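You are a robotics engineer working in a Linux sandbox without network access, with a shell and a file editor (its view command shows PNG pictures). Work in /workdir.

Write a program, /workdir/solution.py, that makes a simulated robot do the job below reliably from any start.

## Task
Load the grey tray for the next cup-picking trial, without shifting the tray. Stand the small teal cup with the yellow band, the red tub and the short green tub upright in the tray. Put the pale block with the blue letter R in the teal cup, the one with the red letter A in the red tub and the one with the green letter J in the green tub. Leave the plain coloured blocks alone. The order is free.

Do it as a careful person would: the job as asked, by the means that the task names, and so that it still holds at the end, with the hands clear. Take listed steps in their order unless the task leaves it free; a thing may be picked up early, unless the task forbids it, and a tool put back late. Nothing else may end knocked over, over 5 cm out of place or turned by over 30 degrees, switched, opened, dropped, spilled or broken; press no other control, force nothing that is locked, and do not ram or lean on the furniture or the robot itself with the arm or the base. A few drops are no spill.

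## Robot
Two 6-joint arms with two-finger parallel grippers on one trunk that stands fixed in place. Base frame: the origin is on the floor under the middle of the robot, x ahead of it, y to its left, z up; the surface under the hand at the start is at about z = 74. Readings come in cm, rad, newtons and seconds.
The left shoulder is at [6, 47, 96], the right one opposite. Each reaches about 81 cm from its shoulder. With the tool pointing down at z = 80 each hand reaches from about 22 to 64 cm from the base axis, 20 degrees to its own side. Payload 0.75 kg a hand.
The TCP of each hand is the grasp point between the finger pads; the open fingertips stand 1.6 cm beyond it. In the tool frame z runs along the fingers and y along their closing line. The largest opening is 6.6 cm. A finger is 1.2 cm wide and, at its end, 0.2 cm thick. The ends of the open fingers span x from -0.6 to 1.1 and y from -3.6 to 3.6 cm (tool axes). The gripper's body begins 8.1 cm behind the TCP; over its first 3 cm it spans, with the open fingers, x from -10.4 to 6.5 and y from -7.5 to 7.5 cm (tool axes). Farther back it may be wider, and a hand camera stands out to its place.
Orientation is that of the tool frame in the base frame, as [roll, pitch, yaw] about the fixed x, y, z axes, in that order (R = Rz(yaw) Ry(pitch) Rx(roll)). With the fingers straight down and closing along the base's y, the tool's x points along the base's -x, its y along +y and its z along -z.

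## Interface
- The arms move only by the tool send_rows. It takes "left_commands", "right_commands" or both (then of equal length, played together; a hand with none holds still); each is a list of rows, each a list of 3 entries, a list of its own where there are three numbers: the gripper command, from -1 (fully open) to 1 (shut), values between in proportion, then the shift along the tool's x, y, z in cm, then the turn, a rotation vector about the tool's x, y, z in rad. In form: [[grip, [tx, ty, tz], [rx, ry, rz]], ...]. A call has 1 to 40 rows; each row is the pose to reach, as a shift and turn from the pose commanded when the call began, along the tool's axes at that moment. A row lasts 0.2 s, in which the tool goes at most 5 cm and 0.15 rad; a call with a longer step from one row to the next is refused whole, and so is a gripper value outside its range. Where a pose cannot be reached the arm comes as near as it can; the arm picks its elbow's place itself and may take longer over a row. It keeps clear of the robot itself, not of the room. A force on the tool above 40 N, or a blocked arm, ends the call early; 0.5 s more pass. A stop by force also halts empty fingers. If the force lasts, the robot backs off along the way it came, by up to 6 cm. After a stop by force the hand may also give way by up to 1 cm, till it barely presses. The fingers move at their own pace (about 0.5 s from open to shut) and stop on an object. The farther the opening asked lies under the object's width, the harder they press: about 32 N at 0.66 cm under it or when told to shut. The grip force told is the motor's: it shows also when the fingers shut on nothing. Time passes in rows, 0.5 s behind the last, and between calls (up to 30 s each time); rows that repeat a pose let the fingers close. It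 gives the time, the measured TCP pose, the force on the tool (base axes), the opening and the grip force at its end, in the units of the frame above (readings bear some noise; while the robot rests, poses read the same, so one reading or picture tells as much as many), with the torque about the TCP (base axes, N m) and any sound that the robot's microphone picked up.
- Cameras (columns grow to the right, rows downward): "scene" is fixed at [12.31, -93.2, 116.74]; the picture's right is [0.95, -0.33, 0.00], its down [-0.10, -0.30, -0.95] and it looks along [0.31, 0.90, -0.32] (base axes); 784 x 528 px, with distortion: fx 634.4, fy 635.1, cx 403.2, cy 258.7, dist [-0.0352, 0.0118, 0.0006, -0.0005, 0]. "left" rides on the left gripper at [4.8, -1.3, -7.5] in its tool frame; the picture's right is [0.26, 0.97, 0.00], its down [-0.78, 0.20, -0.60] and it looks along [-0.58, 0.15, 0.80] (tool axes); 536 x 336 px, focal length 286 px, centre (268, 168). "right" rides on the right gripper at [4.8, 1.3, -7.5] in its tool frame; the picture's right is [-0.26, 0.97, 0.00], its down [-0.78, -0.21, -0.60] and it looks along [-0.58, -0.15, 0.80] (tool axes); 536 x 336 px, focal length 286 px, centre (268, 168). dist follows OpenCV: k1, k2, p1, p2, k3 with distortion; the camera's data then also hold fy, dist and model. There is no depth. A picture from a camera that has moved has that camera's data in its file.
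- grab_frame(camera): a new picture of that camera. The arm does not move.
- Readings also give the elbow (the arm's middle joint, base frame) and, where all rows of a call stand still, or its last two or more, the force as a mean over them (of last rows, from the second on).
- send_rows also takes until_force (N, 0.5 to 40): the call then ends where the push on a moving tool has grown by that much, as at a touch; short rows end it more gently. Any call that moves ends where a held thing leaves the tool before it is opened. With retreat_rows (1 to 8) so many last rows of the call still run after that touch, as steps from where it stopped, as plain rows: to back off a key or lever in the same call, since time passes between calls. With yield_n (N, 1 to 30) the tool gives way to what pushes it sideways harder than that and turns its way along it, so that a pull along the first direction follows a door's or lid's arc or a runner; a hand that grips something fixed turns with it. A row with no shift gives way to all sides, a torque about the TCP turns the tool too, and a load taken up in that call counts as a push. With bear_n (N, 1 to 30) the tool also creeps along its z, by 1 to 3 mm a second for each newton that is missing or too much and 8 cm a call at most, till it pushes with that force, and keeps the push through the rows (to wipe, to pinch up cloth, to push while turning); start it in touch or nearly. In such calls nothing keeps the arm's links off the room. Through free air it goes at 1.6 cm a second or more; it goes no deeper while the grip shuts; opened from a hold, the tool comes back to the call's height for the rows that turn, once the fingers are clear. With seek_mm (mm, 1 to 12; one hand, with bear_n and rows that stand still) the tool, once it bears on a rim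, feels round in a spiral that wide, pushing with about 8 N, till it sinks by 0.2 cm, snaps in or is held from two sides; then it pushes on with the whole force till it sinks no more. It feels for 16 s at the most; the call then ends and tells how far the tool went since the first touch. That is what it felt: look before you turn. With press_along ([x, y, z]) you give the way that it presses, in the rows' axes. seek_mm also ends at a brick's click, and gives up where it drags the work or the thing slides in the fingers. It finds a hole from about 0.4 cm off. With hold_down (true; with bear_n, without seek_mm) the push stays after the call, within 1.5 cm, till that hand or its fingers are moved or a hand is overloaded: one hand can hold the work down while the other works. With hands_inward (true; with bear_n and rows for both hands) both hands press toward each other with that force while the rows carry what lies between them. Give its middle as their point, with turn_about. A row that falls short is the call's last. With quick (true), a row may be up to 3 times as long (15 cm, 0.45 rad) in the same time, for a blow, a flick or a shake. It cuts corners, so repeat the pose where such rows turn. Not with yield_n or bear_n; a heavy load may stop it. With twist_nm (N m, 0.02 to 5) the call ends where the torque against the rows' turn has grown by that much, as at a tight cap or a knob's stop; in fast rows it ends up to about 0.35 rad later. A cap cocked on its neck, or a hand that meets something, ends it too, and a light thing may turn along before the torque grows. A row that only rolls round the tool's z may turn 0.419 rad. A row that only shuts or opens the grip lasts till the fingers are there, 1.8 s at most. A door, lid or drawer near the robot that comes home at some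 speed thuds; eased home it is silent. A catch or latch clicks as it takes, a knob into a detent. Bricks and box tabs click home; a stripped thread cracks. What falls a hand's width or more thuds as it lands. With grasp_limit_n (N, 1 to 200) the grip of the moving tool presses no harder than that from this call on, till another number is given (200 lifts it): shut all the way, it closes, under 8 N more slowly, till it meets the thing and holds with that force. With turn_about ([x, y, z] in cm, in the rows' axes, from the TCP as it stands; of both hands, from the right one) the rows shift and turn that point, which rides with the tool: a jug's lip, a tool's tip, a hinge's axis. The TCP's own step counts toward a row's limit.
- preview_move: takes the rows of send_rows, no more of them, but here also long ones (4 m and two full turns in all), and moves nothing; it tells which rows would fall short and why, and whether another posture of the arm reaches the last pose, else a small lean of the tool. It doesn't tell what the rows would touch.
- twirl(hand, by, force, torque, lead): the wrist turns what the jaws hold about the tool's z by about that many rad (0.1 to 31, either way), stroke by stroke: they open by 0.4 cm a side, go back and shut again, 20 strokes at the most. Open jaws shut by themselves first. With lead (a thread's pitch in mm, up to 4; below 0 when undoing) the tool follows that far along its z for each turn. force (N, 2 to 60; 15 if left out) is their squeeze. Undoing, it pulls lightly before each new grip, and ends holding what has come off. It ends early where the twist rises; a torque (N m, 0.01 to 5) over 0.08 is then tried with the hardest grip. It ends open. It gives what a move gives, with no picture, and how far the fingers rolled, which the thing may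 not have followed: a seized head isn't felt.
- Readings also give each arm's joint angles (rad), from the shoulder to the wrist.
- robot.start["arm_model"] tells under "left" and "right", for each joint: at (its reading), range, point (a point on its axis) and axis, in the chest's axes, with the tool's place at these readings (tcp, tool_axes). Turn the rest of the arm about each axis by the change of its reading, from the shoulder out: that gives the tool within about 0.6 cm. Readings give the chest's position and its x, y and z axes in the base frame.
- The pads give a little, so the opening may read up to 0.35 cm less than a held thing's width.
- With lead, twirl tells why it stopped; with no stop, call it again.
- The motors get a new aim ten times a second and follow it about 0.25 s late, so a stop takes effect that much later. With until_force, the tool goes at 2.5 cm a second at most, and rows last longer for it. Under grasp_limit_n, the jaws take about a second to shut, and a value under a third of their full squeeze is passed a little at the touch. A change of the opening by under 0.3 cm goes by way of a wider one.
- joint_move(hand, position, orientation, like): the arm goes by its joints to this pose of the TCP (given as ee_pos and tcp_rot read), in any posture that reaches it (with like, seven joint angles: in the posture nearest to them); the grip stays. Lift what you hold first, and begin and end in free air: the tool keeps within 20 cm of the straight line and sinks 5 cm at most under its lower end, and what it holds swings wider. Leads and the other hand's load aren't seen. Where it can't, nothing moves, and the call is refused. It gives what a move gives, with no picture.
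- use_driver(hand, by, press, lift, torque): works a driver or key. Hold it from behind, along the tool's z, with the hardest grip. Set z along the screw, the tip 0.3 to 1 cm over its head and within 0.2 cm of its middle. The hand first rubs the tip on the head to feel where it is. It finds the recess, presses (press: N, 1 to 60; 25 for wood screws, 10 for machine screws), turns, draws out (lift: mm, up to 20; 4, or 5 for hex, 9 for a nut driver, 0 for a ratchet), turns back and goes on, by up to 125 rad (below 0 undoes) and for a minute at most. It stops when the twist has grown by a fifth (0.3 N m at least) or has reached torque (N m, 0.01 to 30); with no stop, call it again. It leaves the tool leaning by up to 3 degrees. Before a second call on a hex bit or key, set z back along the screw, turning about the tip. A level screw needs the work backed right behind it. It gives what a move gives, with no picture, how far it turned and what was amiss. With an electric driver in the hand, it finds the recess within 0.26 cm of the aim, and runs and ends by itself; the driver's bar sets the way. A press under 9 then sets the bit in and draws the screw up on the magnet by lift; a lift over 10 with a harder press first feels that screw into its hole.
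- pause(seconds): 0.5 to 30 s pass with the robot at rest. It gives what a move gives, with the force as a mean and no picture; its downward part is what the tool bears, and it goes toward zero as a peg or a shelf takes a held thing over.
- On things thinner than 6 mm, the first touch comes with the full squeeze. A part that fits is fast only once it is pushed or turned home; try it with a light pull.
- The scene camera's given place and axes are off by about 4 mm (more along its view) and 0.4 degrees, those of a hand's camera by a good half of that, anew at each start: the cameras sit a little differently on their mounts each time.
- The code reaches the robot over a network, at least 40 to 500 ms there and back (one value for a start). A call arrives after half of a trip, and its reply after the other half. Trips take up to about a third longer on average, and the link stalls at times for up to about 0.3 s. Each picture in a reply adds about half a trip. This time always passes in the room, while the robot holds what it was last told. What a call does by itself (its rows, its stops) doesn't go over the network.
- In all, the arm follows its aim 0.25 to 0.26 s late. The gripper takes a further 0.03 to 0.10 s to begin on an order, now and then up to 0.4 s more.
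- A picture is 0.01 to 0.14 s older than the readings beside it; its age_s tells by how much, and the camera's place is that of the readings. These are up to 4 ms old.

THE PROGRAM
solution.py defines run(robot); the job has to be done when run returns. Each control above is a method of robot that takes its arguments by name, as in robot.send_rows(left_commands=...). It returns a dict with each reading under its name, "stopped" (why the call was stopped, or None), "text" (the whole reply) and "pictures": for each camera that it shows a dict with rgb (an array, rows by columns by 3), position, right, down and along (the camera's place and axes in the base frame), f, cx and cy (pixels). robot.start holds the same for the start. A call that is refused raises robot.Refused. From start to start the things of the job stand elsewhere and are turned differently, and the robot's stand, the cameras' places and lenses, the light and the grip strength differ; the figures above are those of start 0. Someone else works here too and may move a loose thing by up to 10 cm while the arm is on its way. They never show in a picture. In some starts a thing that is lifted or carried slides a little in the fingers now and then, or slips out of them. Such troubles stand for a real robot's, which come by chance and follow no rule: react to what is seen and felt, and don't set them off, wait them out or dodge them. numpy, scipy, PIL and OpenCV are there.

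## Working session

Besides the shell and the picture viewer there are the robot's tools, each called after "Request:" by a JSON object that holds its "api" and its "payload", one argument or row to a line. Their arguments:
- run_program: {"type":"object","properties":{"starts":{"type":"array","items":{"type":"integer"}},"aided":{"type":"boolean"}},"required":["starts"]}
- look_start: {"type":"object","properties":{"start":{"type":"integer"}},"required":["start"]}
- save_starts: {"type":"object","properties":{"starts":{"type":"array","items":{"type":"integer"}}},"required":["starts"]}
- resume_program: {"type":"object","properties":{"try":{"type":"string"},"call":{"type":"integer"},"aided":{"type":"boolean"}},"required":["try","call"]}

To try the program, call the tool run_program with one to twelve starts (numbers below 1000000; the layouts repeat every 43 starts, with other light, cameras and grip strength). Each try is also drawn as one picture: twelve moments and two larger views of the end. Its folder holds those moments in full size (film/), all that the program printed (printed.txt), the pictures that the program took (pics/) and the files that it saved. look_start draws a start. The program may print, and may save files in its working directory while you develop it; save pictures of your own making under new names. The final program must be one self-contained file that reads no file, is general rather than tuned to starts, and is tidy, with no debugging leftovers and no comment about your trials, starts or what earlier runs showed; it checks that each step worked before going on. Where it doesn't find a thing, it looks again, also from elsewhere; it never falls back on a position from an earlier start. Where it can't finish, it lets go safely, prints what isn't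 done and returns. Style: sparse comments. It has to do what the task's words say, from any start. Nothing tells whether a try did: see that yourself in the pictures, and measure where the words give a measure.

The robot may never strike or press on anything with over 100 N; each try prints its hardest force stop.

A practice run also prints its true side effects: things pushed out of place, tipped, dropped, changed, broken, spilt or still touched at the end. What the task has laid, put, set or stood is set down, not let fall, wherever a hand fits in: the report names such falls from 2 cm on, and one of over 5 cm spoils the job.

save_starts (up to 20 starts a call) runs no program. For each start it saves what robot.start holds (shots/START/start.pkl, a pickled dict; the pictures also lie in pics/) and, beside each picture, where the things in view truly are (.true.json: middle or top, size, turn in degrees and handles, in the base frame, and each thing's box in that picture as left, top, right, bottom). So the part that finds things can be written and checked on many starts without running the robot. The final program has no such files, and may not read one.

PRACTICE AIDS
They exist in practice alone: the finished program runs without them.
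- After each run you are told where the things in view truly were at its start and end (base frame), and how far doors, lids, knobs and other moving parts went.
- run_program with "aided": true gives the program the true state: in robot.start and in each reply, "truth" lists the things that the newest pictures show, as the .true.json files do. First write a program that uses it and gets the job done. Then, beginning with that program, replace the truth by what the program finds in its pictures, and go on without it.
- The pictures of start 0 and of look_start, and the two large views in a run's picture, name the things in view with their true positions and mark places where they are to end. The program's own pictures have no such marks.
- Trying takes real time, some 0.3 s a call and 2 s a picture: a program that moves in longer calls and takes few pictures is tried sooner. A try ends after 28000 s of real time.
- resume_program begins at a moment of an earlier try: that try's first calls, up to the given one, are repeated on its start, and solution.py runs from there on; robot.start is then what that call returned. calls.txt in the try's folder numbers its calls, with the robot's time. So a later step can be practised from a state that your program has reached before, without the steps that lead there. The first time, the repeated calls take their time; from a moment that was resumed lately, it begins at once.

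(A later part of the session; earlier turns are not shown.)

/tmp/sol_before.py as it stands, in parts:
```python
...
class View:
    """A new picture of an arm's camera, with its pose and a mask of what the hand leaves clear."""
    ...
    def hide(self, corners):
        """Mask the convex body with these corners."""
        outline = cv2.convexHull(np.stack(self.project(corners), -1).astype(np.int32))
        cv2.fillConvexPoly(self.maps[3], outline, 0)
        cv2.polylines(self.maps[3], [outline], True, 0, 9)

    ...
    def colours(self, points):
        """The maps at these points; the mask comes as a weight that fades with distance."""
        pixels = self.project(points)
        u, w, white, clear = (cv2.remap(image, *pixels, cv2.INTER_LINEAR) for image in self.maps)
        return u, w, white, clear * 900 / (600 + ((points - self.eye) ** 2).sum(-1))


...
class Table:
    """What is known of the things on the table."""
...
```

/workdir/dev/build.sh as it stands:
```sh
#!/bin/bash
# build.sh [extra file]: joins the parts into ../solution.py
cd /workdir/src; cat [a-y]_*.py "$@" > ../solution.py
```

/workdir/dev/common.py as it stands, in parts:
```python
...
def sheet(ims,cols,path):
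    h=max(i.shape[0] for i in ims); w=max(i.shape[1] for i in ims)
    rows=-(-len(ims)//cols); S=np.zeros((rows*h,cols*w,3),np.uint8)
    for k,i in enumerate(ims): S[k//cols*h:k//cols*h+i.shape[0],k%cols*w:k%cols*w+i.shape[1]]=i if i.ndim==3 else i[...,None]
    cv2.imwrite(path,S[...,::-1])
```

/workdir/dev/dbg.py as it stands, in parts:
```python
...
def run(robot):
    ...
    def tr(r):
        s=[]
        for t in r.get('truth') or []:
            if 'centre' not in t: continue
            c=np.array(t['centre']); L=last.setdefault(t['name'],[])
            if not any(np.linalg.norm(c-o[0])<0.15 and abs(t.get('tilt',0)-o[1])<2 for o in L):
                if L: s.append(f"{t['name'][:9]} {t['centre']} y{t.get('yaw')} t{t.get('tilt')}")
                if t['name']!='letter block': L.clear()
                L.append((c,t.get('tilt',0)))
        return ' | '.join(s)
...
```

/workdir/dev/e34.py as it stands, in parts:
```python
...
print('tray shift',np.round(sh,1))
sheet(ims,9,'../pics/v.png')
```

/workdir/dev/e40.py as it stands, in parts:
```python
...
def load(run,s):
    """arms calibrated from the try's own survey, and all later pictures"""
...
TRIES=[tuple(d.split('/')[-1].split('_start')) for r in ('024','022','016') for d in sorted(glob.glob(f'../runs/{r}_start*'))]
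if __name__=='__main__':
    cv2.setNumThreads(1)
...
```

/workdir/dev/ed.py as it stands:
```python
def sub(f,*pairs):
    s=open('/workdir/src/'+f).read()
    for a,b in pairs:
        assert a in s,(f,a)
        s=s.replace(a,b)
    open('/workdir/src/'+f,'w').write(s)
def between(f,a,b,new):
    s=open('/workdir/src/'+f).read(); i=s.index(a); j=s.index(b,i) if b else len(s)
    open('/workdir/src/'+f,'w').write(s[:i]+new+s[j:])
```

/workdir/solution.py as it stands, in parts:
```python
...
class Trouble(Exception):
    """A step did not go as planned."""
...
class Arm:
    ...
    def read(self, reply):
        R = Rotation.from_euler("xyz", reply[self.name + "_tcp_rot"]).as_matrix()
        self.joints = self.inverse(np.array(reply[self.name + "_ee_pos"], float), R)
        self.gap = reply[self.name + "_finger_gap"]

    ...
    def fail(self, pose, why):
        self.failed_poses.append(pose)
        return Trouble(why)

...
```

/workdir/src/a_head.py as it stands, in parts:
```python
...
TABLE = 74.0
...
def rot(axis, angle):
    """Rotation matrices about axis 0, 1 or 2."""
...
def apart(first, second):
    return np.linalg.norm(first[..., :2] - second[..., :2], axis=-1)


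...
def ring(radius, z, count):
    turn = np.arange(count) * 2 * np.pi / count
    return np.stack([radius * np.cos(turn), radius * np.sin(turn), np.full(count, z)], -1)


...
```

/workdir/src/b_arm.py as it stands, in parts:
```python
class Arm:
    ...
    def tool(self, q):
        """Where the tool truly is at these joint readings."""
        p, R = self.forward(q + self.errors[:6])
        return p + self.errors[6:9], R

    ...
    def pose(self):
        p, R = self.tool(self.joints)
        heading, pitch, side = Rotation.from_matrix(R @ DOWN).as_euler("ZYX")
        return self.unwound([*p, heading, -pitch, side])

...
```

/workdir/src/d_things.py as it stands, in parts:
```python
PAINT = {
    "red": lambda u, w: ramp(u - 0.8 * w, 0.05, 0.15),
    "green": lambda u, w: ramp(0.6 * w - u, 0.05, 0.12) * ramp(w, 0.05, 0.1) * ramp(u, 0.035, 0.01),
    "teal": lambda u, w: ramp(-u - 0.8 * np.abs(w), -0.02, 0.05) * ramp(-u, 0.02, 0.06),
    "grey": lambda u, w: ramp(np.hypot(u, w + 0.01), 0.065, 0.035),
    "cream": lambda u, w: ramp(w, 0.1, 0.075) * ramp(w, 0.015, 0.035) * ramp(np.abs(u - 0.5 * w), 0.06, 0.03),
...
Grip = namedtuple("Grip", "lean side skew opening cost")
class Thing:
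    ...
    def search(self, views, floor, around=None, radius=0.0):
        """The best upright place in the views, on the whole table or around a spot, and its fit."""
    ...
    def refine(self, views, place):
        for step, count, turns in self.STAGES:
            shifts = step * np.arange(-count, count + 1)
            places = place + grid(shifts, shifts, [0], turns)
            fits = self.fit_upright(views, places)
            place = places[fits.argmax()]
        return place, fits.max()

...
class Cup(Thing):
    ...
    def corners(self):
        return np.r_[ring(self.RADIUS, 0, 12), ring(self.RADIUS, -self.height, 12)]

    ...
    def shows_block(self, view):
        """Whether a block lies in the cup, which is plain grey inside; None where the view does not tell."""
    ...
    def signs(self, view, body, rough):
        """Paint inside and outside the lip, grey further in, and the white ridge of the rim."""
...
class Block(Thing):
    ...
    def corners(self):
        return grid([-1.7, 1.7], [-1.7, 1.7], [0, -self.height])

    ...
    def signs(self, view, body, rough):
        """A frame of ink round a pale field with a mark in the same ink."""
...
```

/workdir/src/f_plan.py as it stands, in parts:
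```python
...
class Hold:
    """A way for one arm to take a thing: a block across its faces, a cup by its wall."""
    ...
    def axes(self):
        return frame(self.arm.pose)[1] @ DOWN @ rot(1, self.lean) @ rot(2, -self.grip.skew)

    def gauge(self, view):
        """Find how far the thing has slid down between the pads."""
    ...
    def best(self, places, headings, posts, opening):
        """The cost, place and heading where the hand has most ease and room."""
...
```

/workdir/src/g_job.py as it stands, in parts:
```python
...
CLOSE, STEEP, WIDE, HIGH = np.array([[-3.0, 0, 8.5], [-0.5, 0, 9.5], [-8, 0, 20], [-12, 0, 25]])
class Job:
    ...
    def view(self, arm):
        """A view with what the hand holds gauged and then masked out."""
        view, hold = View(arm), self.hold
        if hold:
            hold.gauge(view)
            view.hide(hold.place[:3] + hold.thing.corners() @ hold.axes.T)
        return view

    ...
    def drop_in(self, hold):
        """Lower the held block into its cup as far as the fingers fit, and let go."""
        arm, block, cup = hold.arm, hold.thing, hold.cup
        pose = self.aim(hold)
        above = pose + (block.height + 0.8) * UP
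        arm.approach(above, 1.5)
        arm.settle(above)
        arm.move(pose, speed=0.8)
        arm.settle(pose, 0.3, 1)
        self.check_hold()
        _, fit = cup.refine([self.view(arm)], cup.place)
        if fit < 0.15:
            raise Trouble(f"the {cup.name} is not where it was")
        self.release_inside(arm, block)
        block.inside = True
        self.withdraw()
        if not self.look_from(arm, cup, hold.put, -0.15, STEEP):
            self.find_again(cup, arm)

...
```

```bash
cd /workdir/dev; cat > e41.py <<'EOF'
from e40 import *
def terms(cup,view,place):
    p,R=place[None,:3],rot(2,place[None,3])
    body=lambda pts:p[:,None]+pts@np.swapaxes(R,-1,-2)
    s=np.array([[(a*w).mean(),w.mean()] for a,w in cup.signs(view,body,False)])
    return s[:,0]/(s[:,1]+cup.DOUBT),s[:,1]
def incup(run,s):
    arms,pics=load(run,s); T=Table(); out=[]
    for k,arm,p in pics[14:]:
        arm.gap=3.25; v=View(arm,p); arm.joints=v.joints; pose=arm.pose; best=None
        for cup in T.cups:
            lean=round(pose[4]/0.15)*0.15
            if abs(lean)>0.31: continue
            h=Hold(arm,cup.block,Grip(lean,0,0,4.7,0)); place=h.place+[0,0,cup.dip-cup.block.bite,0]; place[3]=0
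            if abs(place[2]-TABLE-cup.height)>0.9: continue
            place[2]=TABLE+cup.height
            v=View(arm,p); off=h.offset.copy(); h.gauge(v)
            if h.offset is off or h.thing.fit([v],h.place[None,:3],h.axes)[0]<0.05: continue
            v.hide(h.place[:3]+cup.block.corners()@h.axes.T)
            pl,fit=cup.refine([v],place)
            if best is None or fit>best[0]: best=(fit,cup,v,pl,k,place)
        if best: out.append(best)
    return out
if __name__=='__main__':
    for run,s in TRIES:
        for fit,cup,v,pl,k,place in incup(run,s):
            t,w=terms(cup,v,pl)
            print(run,s,k,cup.colour,f'{fit:.2f}',t,w,(pl-place)[:2],'<<<' if fit<0.25 else '')
EOF
time OMP_NUM_THREADS=1 python e41.py > /tmp/e41.txt; wc -l /tmp/e41.txt; sort -k5 -n /tmp/e41.txt | head -40; grep "^024 26" /tmp/e41.txt
```

```text
114 /tmp/e41.txt
022 102 139 green 0.00 [0.  0.  0.2] [0.43 0.53 0.72] [-1.18 -1.18] <<<
022 130 135 green 0.00 [0.   0.   0.14] [0.47 0.91 0.79] [-1.18 -1.18] <<<
022 147 141 green 0.00 [0.   0.   0.15] [0.37 0.72 0.69] [-1.18 -1.18] <<<
022 62 144 green 0.00 [0.   0.   0.21] [0.48 0.46 0.64] [-1.18 -1.18] <<<
024 26 159 green 0.12 [0.63 0.5  0.38] [0.14 0.24 0.41] [ 0.26 -0.23] <<<
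024 26 188 green 0.15 [0.83 0.46 0.39] [0.24 0.06 0.44] [0.65 0.55] <<<
024 26 215 green 0.17 [0.65 0.3  0.87] [0.17 0.25 0.37] [0.1  0.13] <<<
016 59 159 green 0.21 [0.65 0.73 0.44] [0.5  0.57 0.88] [-0.09 -0.33] <<<
022 102 060 red 0.21 [0.48 0.5  0.88] [0.52 0.69 0.85] [ 0.03 -0.14] <<<
016 59 057 red 0.22 [0.67 0.58 0.57] [0.5  0.62 0.82] [ 0.1  -0.19] <<<
022 103 158 green 0.25 [0.66 0.62 0.6 ] [0.15 0.24 0.37] [-0.03  0.  ] <<<
016 57 153 green 0.26 [0.68 0.74 0.53] [0.13 0.22 0.73] [ 0.03 -0.16] 
016 60 154 green 0.26 [0.55 0.66 0.73] [0.18 0.28 0.54] [ 0.12 -0.19] 
022 130 102 teal 0.26 [0.39 0.88 0.77] [0.1  0.21 0.81] [-0.06 -0.1 ] 
024 23 060 red 0.26 [0.72 0.6  0.61] [0.1  0.2  0.52] [ 0.1  -0.07] 
024 25 154 green 0.26 [0.65 0.71 0.56] [0.1  0.24 0.81] [ 0.13 -0.13] 
022 102 150 green 0.28 [0.69 0.81 0.51] [0.48 0.47 0.89] [-0.04 -0.16] 
024 21 101 green 0.28 [0.78 0.64 0.57] [0.22 0.23 0.85] [ 0.13 -0.13] 
016 55 059 red 0.29 [0.47 0.73 0.85] [0.1  0.22 0.81] [-0.03 -0.07] 
016 59 113 teal 0.29 [0.75 0.81 0.47] [0.47 0.22 0.83] [ 0.26 -0.23] 
022 105 152 green 0.29 [0.64 0.79 0.57] [0.14 0.19 0.82] [ 0.13 -0.1 ] 
024 28 103 teal 0.29 [0.8  0.56 0.63] [0.32 0.2  0.85] [0.07 0.  ] 
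016 57 110 teal 0.30 [0.53 0.83 0.67] [0.15 0.25 0.69] [-0.03 -0.13] 
024 23 157 green 0.30 [0.82 0.88 0.41] [0.29 0.29 0.88] [ 0.07 -0.42] 
022 99 152 green 0.31 [0.68 0.67 0.68] [0.11 0.17 0.81] [ 0.19 -0.06] 
024 20 102 teal 0.31 [0.73 0.8  0.53] [0.24 0.24 0.83] [-0.13 -0.1 ] 
024 28 151 green 0.31 [0.82 0.62 0.61] [0.47 0.16 0.85] [0.26 0.13] 
022 101 056 red 0.32 [0.77 0.62 0.67] [0.33 0.24 0.82] [-0.03 -0.16] 
022 103 112 teal 0.32 [0.82 0.7  0.56] [0.28 0.15 0.61] [ 0.23 -0.16] 
016 55 152 green 0.33 [0.77 0.66 0.66] [0.36 0.21 0.85] [0.14 0.07] 
016 58 104 teal 0.33 [0.73 0.48 0.94] [0.42 0.23 0.87] [0.03 0.16] 
022 129 157 green 0.33 [0.87 0.67 0.56] [0.43 0.19 0.89] [ 0.1 -0.1] 
022 130 148 green 0.33 [0.59 0.85 0.64] [0.47 0.55 0.88] [-0.01 -0.06] 
022 133 100 teal 0.33 [0.68 0.73 0.66] [0.17 0.25 0.82] [-0.14 -0.1 ] 
016 58 057 red 0.34 [0.89 0.72 0.52] [0.46 0.24 0.86] [ 0.06 -0.07] 
024 24 152 green 0.34 [0.65 0.56 0.93] [0.13 0.2  0.76] [-0.13 -0.07] 
024 22 163 green 0.35 [0.68 0.72 0.72] [0.16 0.25 0.83] [ 0.16 -0.1 ] 
016 47 101 teal 0.36 [0.7  0.73 0.71] [0.16 0.26 0.67] [-0.03 -0.29] 
016 56 057 red 0.36 [0.85 0.75 0.57] [0.33 0.26 0.86] [0.07 0.16] 
022 131 160 green 0.36 [0.8  0.7  0.65] [0.24 0.25 0.82] [ 0.09 -0.03] 
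024 26 066 red 0.42 [0.82 0.7  0.73] [0.56 0.16 0.79] [ 0.16 -0.13] 
024 26 116 teal 0.43 [0.71 0.65 0.93] [0.34 0.21 0.79] [-0.07  0.  ] 
024 26 159 green 0.12 [0.63 0.5  0.38] [0.14 0.24 0.41] [ 0.26 -0.23] <<<
024 26 188 green 0.15 [0.83 0.46 0.39] [0.24 0.06 0.44] [0.65 0.55] <<<
024 26 215 green 0.17 [0.65 0.3  0.87] [0.17 0.25 0.37] [0.1  0.13] <<<
real	0m23.394s
user	0m22.211s
sys	0m0.852s
```

```bash
cd /workdir/dev; cat > e42.py <<'EOF'
from e41 import *
neg={d:[] for d in (2.5,3.5,5,8)}; pos=[]; pos2=[]
for run,s in TRIES:
    for fit,cup,v,pl,k,place in incup(run,s):
        if fit<0.01: continue
        pos.append(fit)
        for d in neg:
            for a in np.arange(6)*np.pi/3:
                neg[d].append(cup.refine([v],pl+[d*np.cos(a),d*np.sin(a),0,0])[1])
print('pos',np.percentile(pos,[0,2,10,50]))
for d in neg: print(d,np.percentile(neg[d],[50,90,99,100]).round(3))
EOF
time OMP_NUM_THREADS=1 python e42.py
```

```text
pos [0.12 0.18 0.26 0.43]
2.5 [0.02 0.04 0.13 0.2 ]
3.5 [0.01 0.03 0.07 0.16]
5 [0.   0.03 0.07 0.17]
8 [0.   0.   0.03 0.18]
real	0m46.830s
user	0m45.641s
sys	0m0.895s
```

```bash
cd /workdir/dev; cat > e43.py <<'EOF'
from e40 import *
# how clearly the last three pictures tell that a block is inside
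def nums(c,view):
    top = c.body(np.concatenate([ring(r, 3.9 - c.height, int(r * 14)) for r in (0.4, 0.9, 1.4, 1.9)]))
    mouth = top + (view.eye - top) * (c.place[2] - top[:, 2:]) / (view.eye[2] - top[:, 2:])
    u, w, _, weight = view.colours(mouth[None])
    seen = (weight > 0.3) & (apart(mouth, c.place) < 2.7)
    if seen.sum()<3: return seen.mean(),0,0
    return seen.mean(),np.hypot(u[seen].std(), w[seen].std()),np.maximum(PAINT["cream"](u, w), PAINT["wood"](u, w))[seen].mean()
for run,s in TRIES:
    arms,pics=load(run,s); T=Table()
    for cup,(k,arm,p) in zip(T.cups,pics[-3:]):
        arm.gap=6.6; v=View(arm,p); P,R=arm.tool(v.joints)
        cup.place,fit=cup.search([v],lambda x:TABLE+0.3,np.r_[P+R@STEEP,0],6)
        print(run,s,k,cup.colour,f'{fit:.2f}',cup.shows_block(v),'%.2f %.3f %.3f'%nums(cup,v))
EOF
OMP_NUM_THREADS=1 python e43.py > /tmp/e43.txt; grep -v True /tmp/e43.txt; echo; sort -k8 -n /tmp/e43.txt | head -8; echo;  sort -k9 -n /tmp/e43.txt | head -8; echo; sort -k5 -n /tmp/e43.txt | head -5
```

```text
024 26 278 red 0.80 None 0.39 0.060 0.254
016 43 181 green 0.05 None 1.00 0.031 0.003

016 43 181 green 0.05 None 1.00 0.031 0.003
024 22 196 red 0.84 True 0.82 0.035 0.170
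016 47 173 red 0.86 True 0.60 0.042 0.039
016 57 185 red 0.82 True 0.87 0.042 0.172
022 99 187 red 0.77 True 0.60 0.048 0.077
022 133 176 red 0.81 True 0.60 0.049 0.055
024 25 184 red 0.84 True 0.63 0.052 0.043
024 27 209 teal 0.84 True 1.00 0.052 0.342

016 43 181 green 0.05 None 1.00 0.031 0.003
016 47 173 red 0.86 True 0.60 0.042 0.039
024 25 184 red 0.84 True 0.63 0.052 0.043
022 133 176 red 0.81 True 0.60 0.049 0.055
022 99 187 red 0.77 True 0.60 0.048 0.077
016 55 184 red 0.85 True 0.61 0.066 0.168
024 22 196 red 0.84 True 0.82 0.035 0.170
016 57 185 red 0.82 True 0.87 0.042 0.172

016 43 181 green 0.05 None 1.00 0.031 0.003
022 129 191 green 0.05 True 0.66 0.070 0.197
016 59 191 teal 0.08 True 1.00 0.059 0.356
022 131 193 teal 0.09 True 1.00 0.066 0.366
022 103 187 red 0.69 True 1.00 0.103 0.412
```

```bash
cd /workdir/dev; cp ../solution.py /tmp/sol_run024.py; python - <<'EOF'
from ed import *
sub('g_job.py',("""        if fit < 0.15:
            raise Trouble(f"the {cup.name} is not where it was")
""","""        if fit < 0.3 * cup.SURE:
            raise arm.fail(pose, f"the {cup.name} is not seen round the {block.name}")
"""))
s=open('dbg.py').read()
s=s.replace("np.linalg.norm(c-o[0])<0.15","np.linalg.norm(c-o[0])<(0.05 if 'tray' in t['name'] else 0.15)")
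open('dbg.py','w').write(s)
import cv2,glob
from common import sheet
ims=[]
for r,s in (('016','43'),('022','129'),('016','59'),('022','131')):
    for f in sorted(glob.glob(f'../runs/{r}_start{s}/pics/*.png'))[-3:]:
        im=cv2.resize(cv2.imread(f)[...,::-1],None,fx=0.75,fy=0.75); cv2.putText(im,s+' '+f[-13:-4],(4,20),0,0.6,(255,0,255),2); ims.append(im)
sheet(ims,3,'../pics/v.png')
EOF
./build.sh ../dev/dbg.py
```

```text
(no output)
```

View /workdir/pics/v.png

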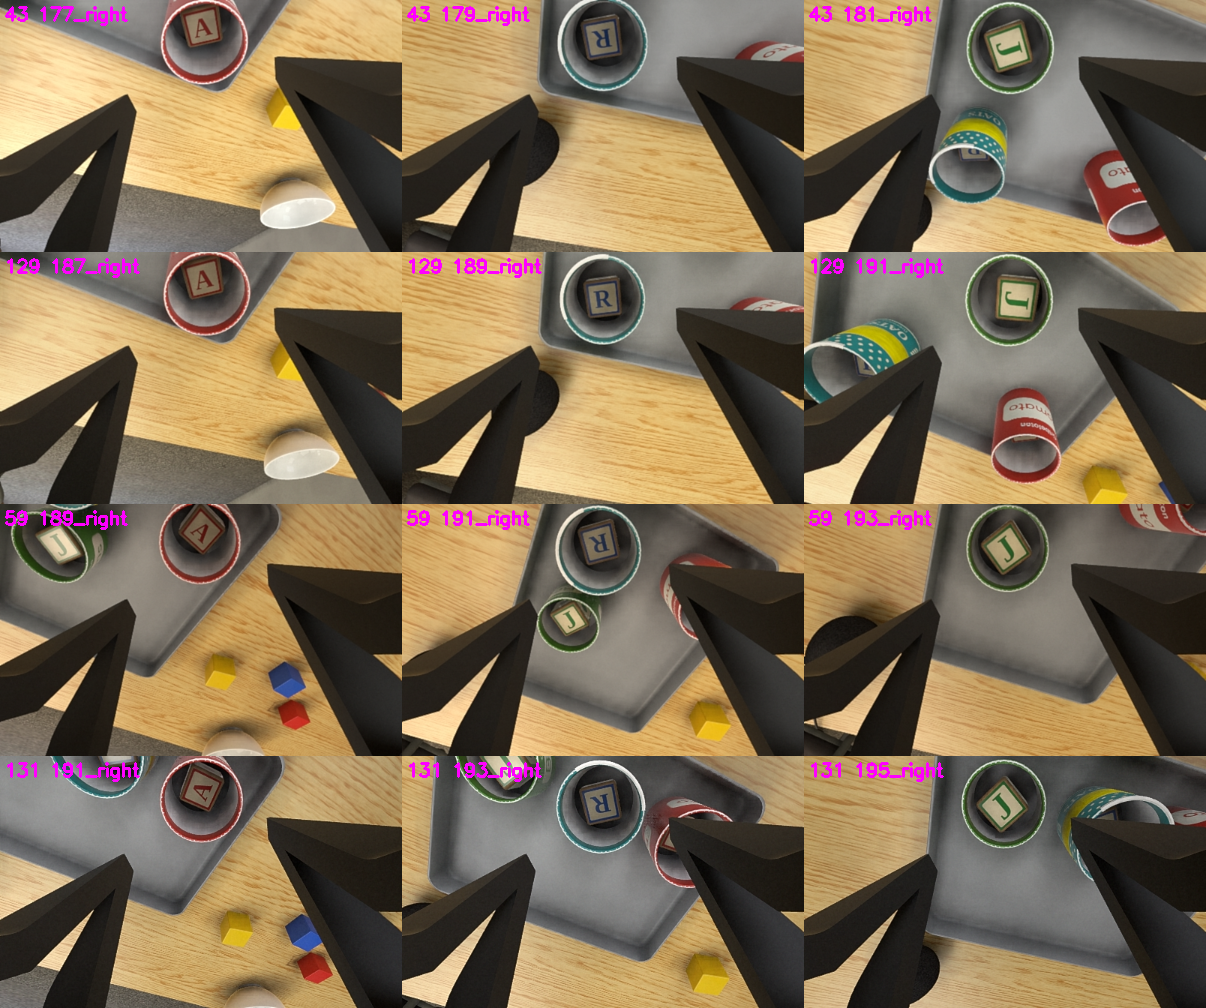

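Request:
{"api": "run_program", "payload": {
  "starts": [26,28,69],
  "aided": true
}}

```text
start 26: the program ran to its end; ended at 292 s after 165 calls; force stops 0; side effects: none; picture: runs/026_start26/film.png
truly, at the start (base frame, cm): green bean tub middle [31.7, -25.3, 76.8], turned 3.0 degrees; grey tray top [62.0, -6.0, 74.3], turned -90.0 degrees; letter block middle [40.5, 4.5, 75.7], turned 175.0 degrees; small cup middle [47.7, -40.0, 78.0], turned 95.0 degrees; letter block middle [38.8, -10.2, 75.7], turned -64.0 degrees; red tomato tub middle [56.1, 26.8, 78.0], turned 80.0 degrees; letter block middle [32.8, 4.9, 75.7], turned -99.0 degrees; grey tray middle [62.0, -6.0, 75.7], turned -90.0 degrees
truly, at the end (base frame, cm): green bean tub middle [56.5, -6.0, 77.2], turned 55.0 degrees; grey tray top [62.0, -6.0, 74.3], turned -90.0 degrees; letter block middle [56.8, -5.9, 76.6], turned 148.0 degrees; small cup middle [56.7, -14.4, 78.4], turned 130.0 degrees; red tomato tub middle [56.5, 2.6, 78.4], turned 23.0 degrees; letter block middle [56.2, 2.5, 76.6], turned -75.0 degrees; green wooden block middle [62.0, 40.0, 76.0], turned -59.0 degrees; yellow pole clamp middle [25.9, -60.0, 61.8], slid to -0.0 (shut -54.7, open 51.4)
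truly, parts that move: microphone mute button slides from 0 (shut) to 2 (open) mm: -0 at the start, -0 to -0 on the way, -0 at the end; yellow pole clamp slides from -547 (shut) to 514 (open) mm: -0 at the start, -0 to -0 on the way, -0 at the end
Trying again: the block R is not where it was
Done: the three cups stand in the tray, each with its block.

start 28: the program ran to its end; ended at 282 s after 166 calls; force stops 0; side effects: none; picture: runs/026_start28/film.png
truly, at the start (base frame, cm): green bean tub middle [23.9, -32.9, 76.8], turned -71.0 degrees; grey tray top [51.1, -5.7, 74.3], turned -173.0 degrees; letter block middle [29.6, -7.2, 75.7], turned -138.0 degrees; small cup middle [39.0, -26.3, 78.0], turned -108.0 degrees; letter block middle [26.3, -20.0, 75.7], turned -12.0 degrees; red tomato tub middle [36.1, 23.4, 78.0], turned -104.0 degrees; letter block middle [32.8, 14.7, 75.7], turned -147.0 degrees; grey tray middle [51.1, -5.7, 75.7], turned -173.0 degrees; yellow wooden block middle [58.0, 14.0, 76.0], turned -76.0 degrees; blue wooden block middle [53.0, 25.0, 76.0], turned -93.0 degrees; green wooden block middle [47.0, 35.0, 76.0], turned -59.0 degrees
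truly, at the end (base frame, cm): green bean tub middle [52.0, -10.8, 77.2], turned -112.0 degrees; grey tray top [51.1, -5.7, 74.3], turned -173.0 degrees; letter block middle [52.1, -10.9, 76.6], turned 158.0 degrees; small cup middle [43.1, -12.2, 78.4], turned -92.0 degrees; red tomato tub middle [42.0, -1.7, 78.4], turned -102.0 degrees; letter block middle [42.0, -1.3, 76.6], turned 145.0 degrees; green wooden block middle [47.0, 35.0, 76.0], turned -59.0 degrees; blue wooden block middle [53.0, 25.0, 76.0], turned -93.0 degrees
truly, parts that move: microphone mute button slides from 0 (shut) to 2 (open) mm: -0 at the start, -0 to -0 on the way, -0 at the end
Trying again: the block R is not where it was
Done: the three cups stand in the tray, each with its block.

start 69: the program ran to its end; ended at 306 s after 160 calls; force stops 0; side effects: none; picture: runs/026_start69/film.png
truly, at the start (base frame, cm): green bean tub middle [31.7, -25.3, 76.8], turned 3.0 degrees; grey tray top [62.0, -6.0, 74.3], turned -90.0 degrees; letter block middle [40.5, 4.5, 75.7], turned 175.0 degrees; small cup middle [47.7, -40.0, 78.0], turned 95.0 degrees; letter block middle [38.8, -10.2, 75.7], turned -64.0 degrees; red tomato tub middle [56.1, 26.8, 78.0], turned 80.0 degrees; letter block middle [32.8, 4.9, 75.7], turned -99.0 degrees; grey tray middle [62.0, -6.0, 75.7], turned -90.0 degrees
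truly, at the end (base frame, cm): green bean tub middle [56.2, -5.9, 77.2], turned 57.0 degrees; grey tray top [62.0, -6.0, 74.3], turned -90.0 degrees; letter block middle [56.4, -5.6, 76.6], turned 153.0 degrees; small cup middle [56.8, -14.5, 78.4], turned 134.0 degrees; red tomato tub middle [56.0, 2.5, 78.4], turned 19.0 degrees; letter block middle [55.9, 2.2, 76.6], turned -82.0 degrees; yellow pole clamp middle [25.9, -60.0, 61.8], slid to -0.0 (shut -54.7, open 51.4)
truly, parts that move: yellow pole clamp slides from -547 (shut) to 514 (open) mm: -0 at the start, -0 to -0 on the way, -0 at the end
Done: the three cups stand in the tray, each with its block.
```

```bash
cd /workdir; grep -n "grey tray" runs/026_start*/trace.txt | cut -c1-260; echo; grep -n -B1 -A12 "settle" runs/026_start26/trace.txt | sed -n 60,125p | cut -c1-220; sed -n 80,96p runs/024_start26/calls.txt
```

```text
109- 165.8 r n16 [ 48.13 -35.93  87.35] gap 3.29 F[12.8  3.7 -5.2]  letter bl [47.8, -35.8, 86.1] y-90.0 t1
110-       picture 28 
111-       saw teal cup [ 48.3  -39.79  82.1    0.  ] [0.78] None
112- 167.9 r n 7 [ 47.83 -40.34  86.68] gap 3.29 F[-6.  -0.7  3.2]  letter bl [47.6, -40.2, 85.4] y-90.0 t0
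113- 168.9 r n 2 [ 47.89 -40.21  86.57] gap 3.29 F[-13.9  -3.    0.6]  
114- 169.9 r n 2 [ 48.06 -40.03  86.42] gap 3.29 F[-13.3  -2.6   1.8]  letter bl [47.8, -39.9, 85.1] y-91.0 t0
115:       settle [-0.12 -0.26  0.19] -> [ 0.11  0.06 -0.07]
116- 172.3 r n 9 [ 48.12 -40.04  82.28] gap 3.29 F[2.3 0.3 5.9]  letter bl [47.8, -39.9, 81.0] y-91.0 t0
117:       settle [ 0.16  0.08 -0.01] -> [ 0.16  0.08 -0.01]
118-       picture 29 
119- 175.4 r n 3 [ 48.1  -40.05  82.25] gap 3.87 F[-4.9 -0.8  0.7]  letter bl [47.8, -39.9, 76.2] y-91.0 t0
120- 177.0 r n 3 [ 48.1  -40.04  82.24] gap 2.37 F[-3.9 -0.8 -0.8]  
121- 179.0 r n 7 [ 48.11 -39.99  85.98] gap 2.37 F[-0.1  0.5 -8.9]  
122- 180.6 r n 5 [ 48.64 -39.93  92.02] gap 6.6 F[-16.7  -1.9  -2.5]  
123-       picture 30 
124-       saw teal cup [ 48.24 -39.73  82.1    0.  ] [0.79] True
125- 183.7 r n11 [ 49.2  -15.43 100.4 ] gap 6.6 F[-6.7 -6.1 -1.8]  
126-       picture 31 
127- 186.9 r n12 [ 43.43 -41.58  89.45] gap 6.6 F[14.9  2.9 -2.2]  
128-       picture 32 
129-       saw teal cup [ 48.28 -39.66  82.1    0.  ] [0.81] True
--
133- 191.4 r n 7 [ 46.74 -37.08  81.48] gap 3.0 F[2.4 0.7 5.2]  
134:       settle [-0.17  0.02 -0.  ] -> [-0.17  0.02 -0.  ]
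135- 192.6 r n 2 [ 46.74 -37.08  81.44] gap 0.26 F[3.2 0.5 7.2]  small cup [47.6, -39.8, 78.2] y95.0 t2 | letter bl [47.8, -39.7, 76.3] y-91.0 t2
136- 194.7 r n 7 [ 46.49 -37.08  85.91] gap 0.26 F[ 0.6  0.5 -9.9]  small cup [47.3, -39.9, 82.6] y95.0 t2 | letter bl [47.5, -39.8, 80.8] y-92.0 t2
137:       settle [-0.23 -0.06 -0.53] -> [-0.23 -0.06 -0.53]
138- 198.1 r n14 [ 53.95 -12.68  87.21] gap 0.26 F[-18.9 -12.3  -1.4]  small cup [56.4, -14.2, 83.8] y131.0 t2 | letter bl [56.4, -14.0, 82.0] y-56.0 t2
139-       picture 34 
140- 200.1 r n 6 [ 54.11 -12.76  83.12] gap 0.26 F[-6.7 -3.4  2.6]  small cup [56.5, -14.3, 79.7] y131.0 t2 | letter bl [56.5, -14.1, 77.9] y-55.0 t2
141:       settle [-0.02  0.17 -0.06] -> [-0.02  0.17 -0.06]
142- 202.1 r n 7 [ 54.27 -12.84  81.95] gap 0.26 F[13.8  8.1 12.4]  small cup [56.6, -14.4, 78.5] y131.0 t1 | letter bl [56.7, -14.2, 76.7] y-56.0 t1
143- 204.3 r n 3 [ 54.32 -12.84  81.98] gap 1.84 F[-9.  -5.8 -1.3]  
144- 206.3 r n 7 [ 54.01 -13.04  85.38] gap 1.84 F[ 9.7  6.7 -5.8]  
145- 207.9 r n 5 [ 54.47 -17.39  90.63] gap 6.58 F[-12.8  -6.9  -6. ]  
146-       picture 35 
147-       saw teal cup [ 57.08 -13.91  82.4    0.  ] [0.86] True
148- 210.9 r n11 [40.6  -1.28 86.56] gap 6.58 F[1.6 0.  5.2]  
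149-       picture 36 
150-       saw block J [40.7   4.94 77.4  -0.07] [0.62] 
151- 213.3 r n 8 [40.8   4.21 80.6 ] gap 4.69 F[2.8 2.7 5.4]  
152-       picture 37 
153-       saw block J [40.7   4.94 77.4  -0.09] [0.65] 
--
156- 217.6 r n 2 [40.95  4.33 77.38] gap 4.69 F[-12.  -15.1   0.8]  
157:       settle [-0.28 -0.28 -0.52] -> [0.13 0.08 0.11]
158- 218.8 r n 2 [41.    4.45 77.76] gap 3.29 F[-13.  -17.5   1.8]  letter bl [40.6, 4.6, 76.0] y175.0 t0
159- 220.8 r n 7 [40.8   4.27 81.5 ] gap 3.29 F[ 0.9  0.  -8.9]  letter bl [40.5, 4.4, 79.8] y174.0 t1
160- 221.8 r n 2 [40.92  4.57 82.69] gap 3.29 F[ 0.8  2.5 -8.9]  letter bl [40.6, 4.7, 81.0] y175.0 t0
161:       settle [-0.18 -0.18 -1.26] -> [-0.06  0.12 -0.07]
162- 225.8 r n17 [ 32.23 -21.99  85.85] gap 3.29 F[ 4.2  5.3 -7.7]  letter bl [31.7, -21.2, 84.3] y89.0 t1
163-       picture 38 
164-       saw green tub [ 32.18 -25.2   79.6    0.  ] [0.82] False
165- 228.0 r n 7 [ 32.25 -26.02  84.85] gap 3.29 F[0.5 3.3 5.4]  letter bl [31.7, -25.3, 83.3] y89.0 t1
166- 229.0 r n 2 [ 32.2  -26.13  84.47] gap 3.29 F[0.9 0.5 5.9]  letter bl [31.6, -25.4, 82.9] y89.0 t0
167:       settle [0.03 0.04 0.4 ] -> [-0.02 -0.06  0.01]
168- 231.4 r n 9 [ 32.31 -26.16  80.3 ] gap 3.29 F[1.  1.7 5.8]  letter bl [31.6, -25.4, 78.7] y90.0 t0
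169:       settle [-0.02 -0.   -0.  ] -> [-0.02 -0.   -0.  ]
170-       picture 39 
171- 233.6 r n 3 [ 32.29 -26.19  80.29] gap 3.79 F[2.  1.3 1. ]  letter bl [31.6, -25.4, 76.2] y90.0 t0
172- 235.0 r n 3 [ 32.22 -26.21  80.25] gap 2.38 F[-1.  -0.5 -0.3]  
173- 237.0 r n 7 [ 32.26 -26.23  84.41] gap 2.38 F[  0.3   0.  -11. ]  
174- 239.4 r n 9 [ 32.59 -25.54  89.23] gap 6.55 F[-10.8  -6.7   0.1]  
175-       picture 40 
176-       saw green tub [ 32.21 -25.17  79.6    0.  ] [0.75] True
177- 242.2 r n10 [ 49.23 -15.64 100.56] gap 6.55 F[-18.5 -11.9  -8.3]  
80 155.8 s send_rows
81 155.9 s grab_frame
82 158.1 s send_rows
83 158.2 s grab_frame
84 160.4 s send_rows
85 161.4 s send_rows
86 162.4 s send_rows
87 163.4 s send_rows
88 164.6 s send_rows
89 166.6 s send_rows
90 170.2 s send_rows
91 170.3 s grab_frame
92 172.4 s send_rows
93 173.4 s send_rows
94 175.8 s send_rows
95 175.8 s grab_frame
96 177.9 s send_rows
```

```bash
cd /workdir; paste <(grep grab_frame runs/024_start26/calls.txt) <(ls runs/024_start26/pics | grep png | tail -n +4) | awk '{print $1,$2,$5}' | sed -n '20,38p;64,76p' | tr '\n' ';'; cat > solution.py <<'EOF'
def run(robot):
    r = robot.grab_frame(camera="scene")
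    print([(t["name"], t.get("centre")) for t in r["truth"] if "tray" in t["name"]])
EOF
```

```text
47 104.2 059_left.png;53 111.9 066_left.png;58 118.4 072_left.png;60 121.4 074_left.png;62 124.4 077_left.png;64 126.7 079_left.png;72 138.2 088_left.png;78 147.9 096_left.png;81 155.9 100_right.png;83 158.2 102_right.png;91 170.3 111_right.png;95 175.8 116_right.png;100 183.0 122_right.png;102 186.1 124_right.png;104 189.3 126_right.png;106 191.7 128_right.png;111 200.5 134_right.png;117 210.5 141_right.png;119 213.5 143_right.png;221 375.8 255_right.png;223 379.3 257_right.png;225 381.7 260_right.png;230 390.7 265_right.png;237 401.7 272_right.png;239 404.2 275_right.png;242 411.8 278_left.png;245 419.7 281_right.png;247 421.7 283_right.png;
```

Request:
{"api": "resume_program", "payload": {
  "try": "024_start26",
  "call": 78,
  "aided": true
}}

```text
start 26: the program ran to its end; ended at 148 s after 1 calls; force stops 0; side effects: none; picture: runs/027_start26/film.png
truly, at the start (base frame, cm): green bean tub middle [31.7, -25.3, 76.8], turned 3.0 degrees; grey tray top [62.0, -6.0, 74.3], turned -90.0 degrees; letter block middle [40.5, 4.5, 75.7], turned 175.0 degrees; small cup middle [47.7, -40.0, 78.0], turned 95.0 degrees; letter block middle [38.8, -10.2, 75.7], turned -64.0 degrees; red tomato tub middle [56.1, 26.8, 78.0], turned 80.0 degrees; letter block middle [32.8, 4.9, 75.7], turned -99.0 degrees; grey tray middle [62.0, -6.0, 75.7], turned -90.0 degrees
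truly, at the end (base frame, cm): green bean tub middle [31.7, -25.3, 76.8], turned 3.0 degrees; grey tray top [62.0, -6.1, 74.3], turned -90.0 degrees; letter block middle [40.5, 4.5, 75.7], turned 175.0 degrees; small cup middle [47.7, -40.0, 78.0], turned 95.0 degrees; letter block middle [38.8, -10.2, 75.7], turned -64.0 degrees; red tomato tub middle [55.9, 2.6, 78.4], turned 19.0 degrees; letter block middle [55.8, 2.7, 76.6], turned -170.0 degrees; grey tray middle [62.0, -6.1, 75.7], turned -90.0 degrees; yellow wooden block middle [73.0, 19.0, 76.0], turned -76.0 degrees; blue wooden block middle [68.0, 30.0, 76.0], turned -93.0 degrees; green wooden block middle [62.0, 40.0, 76.0], turned -59.0 degrees; red wooden block middle [75.0, 40.0, 76.0], turned -90.0 degrees; foam windscreen middle [82.0, -21.7, 77.7], turned -26.0 degrees
truly, parts that move: microphone mute button slides from 0 (shut) to 2 (open) mm: -0 at the start, -0 to -0 on the way, -0 at the end
[('grey tray', None), ('grey tray', [62.0, -6.1, 75.7])]
```

Request:
{"api": "resume_program", "payload": {
  "try": "024_start26",
  "call": 117,
  "aided": true
}}

```text
start 26: the program ran to its end; ended at 211 s after 1 calls; force stops 0; side effects: none; picture: runs/028_start26/film.png
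truly, at the start (base frame, cm): green bean tub middle [31.7, -25.3, 76.8], turned 3.0 degrees; grey tray top [62.0, -6.0, 74.3], turned -90.0 degrees; letter block middle [40.5, 4.5, 75.7], turned 175.0 degrees; small cup middle [47.7, -40.0, 78.0], turned 95.0 degrees; letter block middle [38.8, -10.2, 75.7], turned -64.0 degrees; red tomato tub middle [56.1, 26.8, 78.0], turned 80.0 degrees; letter block middle [32.8, 4.9, 75.7], turned -99.0 degrees; grey tray middle [62.0, -6.0, 75.7], turned -90.0 degrees
truly, at the end (base frame, cm): green bean tub middle [31.7, -25.3, 76.8], turned 3.0 degrees; grey tray top [62.1, -6.1, 74.3], turned -90.0 degrees; letter block middle [40.5, 4.5, 75.7], turned 175.0 degrees; small cup middle [56.9, -14.3, 78.4], turned 131.0 degrees; letter block middle [56.8, -14.3, 76.6], turned -56.0 degrees; red tomato tub middle [55.9, 2.6, 78.4], turned 19.0 degrees; letter block middle [55.8, 2.8, 76.6], turned -170.0 degrees; grey tray middle [62.1, -6.1, 75.7], turned -90.0 degrees; foam windscreen middle [82.0, -21.7, 77.7], turned -26.0 degrees; microphone middle [87.4, -24.5, 76.8], turned -26.0 degrees; microphone mute button middle [90.6, -26.0, 78.3], slid to -0.0 (shut 0.0, open 0.2); yellow wooden block middle [73.0, 19.0, 76.0], turned -76.0 degrees; green wooden block middle [62.0, 40.0, 76.0], turned -59.0 degrees
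truly, parts that move: yellow pole clamp slides from -547 (shut) to 514 (open) mm: -0 at the start, -0 to -0 on the way, -0 at the end; clamp thumb screw turns from 0 (shut) to 180 (open) degrees: 0 at the start, 0 to 0 on the way, 0 at the end; microphone mute button slides from 0 (shut) to 2 (open) mm: -0 at the start, -0 to -0 on the way, -0 at the end
[('grey tray', None), ('grey tray', [62.1, -6.1, 75.7])]
```

Request:
{"api": "resume_program", "payload": {
  "try": "024_start26",
  "call": 230,
  "aided": true
}}

```text
start 26: the program ran to its end; ended at 391 s after 1 calls; force stops 0; side effects: bean cup is still touched; picture: runs/029_start26/film.png
truly, at the start (base frame, cm): green bean tub middle [31.7, -25.3, 76.8], turned 3.0 degrees; grey tray top [62.0, -6.0, 74.3], turned -90.0 degrees; letter block middle [40.5, 4.5, 75.7], turned 175.0 degrees; small cup middle [47.7, -40.0, 78.0], turned 95.0 degrees; letter block middle [38.8, -10.2, 75.7], turned -64.0 degrees; red tomato tub middle [56.1, 26.8, 78.0], turned 80.0 degrees; letter block middle [32.8, 4.9, 75.7], turned -99.0 degrees; grey tray middle [62.0, -6.0, 75.7], turned -90.0 degrees
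truly, at the end (base frame, cm): green bean tub middle [56.5, -5.5, 82.3], turned 64.0 degrees; grey tray top [62.1, -6.1, 74.3], turned -90.0 degrees; letter block middle [56.5, -5.2, 81.7], turned 171.0 degrees; small cup middle [56.9, -14.3, 78.4], turned 131.0 degrees; red tomato tub middle [55.9, 2.6, 78.4], turned 19.0 degrees; grey tray middle [62.1, -6.1, 75.7], turned -90.0 degrees; yellow wooden block middle [73.0, 19.0, 76.0], turned -76.0 degrees; foam windscreen middle [82.0, -21.7, 77.7], turned -26.0 degrees; blue wooden block middle [68.0, 30.0, 76.0], turned -93.0 degrees; microphone middle [87.4, -24.5, 76.8], turned -26.0 degrees; microphone mute button middle [90.6, -26.0, 78.3], slid to -0.0 (shut 0.0, open 0.2); green wooden block middle [62.0, 40.0, 76.0], turned -59.0 degrees
truly, parts that move: microphone mute button slides from 0 (shut) to 2 (open) mm: -0 at the start, -0 to -0 on the way, -0 at the end
[('grey tray', None), ('grey tray', [62.1, -6.1, 75.7])]
```

```bash
cd /workdir/dev; ./build.sh; cd ..; diff /tmp/sol_run024.py solution.py; grep -nE "truth|open\(|pickle|print\(" solution.py; grep -n "#" solution.py; python -B -c "import solution"; md5sum solution.py
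```

```text
1016,1017c1016,1017
<         if fit < 0.15:
<             raise Trouble(f"the {cup.name} is not where it was")
---
>         if fit < 0.3 * cup.SURE:
>             raise arm.fail(pose, f"the {cup.name} is not seen round the {block.name}")
1097:                print("Trying again:", trouble)
1117:                print("While clearing the hands:", trouble)
1120:                print(f"Not done: the {cup.name} does not stand in the tray.")
1122:                print(f"Not done: the {cup.block.name} is not in the {cup.name}.")
1124:            print("Done: the three cups stand in the tray, each with its block.")
15:PLATFORM = 18.0, 83.0  # front edge and top of what the arms stand on
16:EASY = 3.0  # the cost up to which a move is made without weighing others
454:        self.dip = min(1.2, height - 4.8)  # how far the fingertips go in with the block between them
822:# Where a thing lies in the tool's axes when it is looked at.
c23dcf12bcda71d64703e740d2f8d61a  solution.py
```

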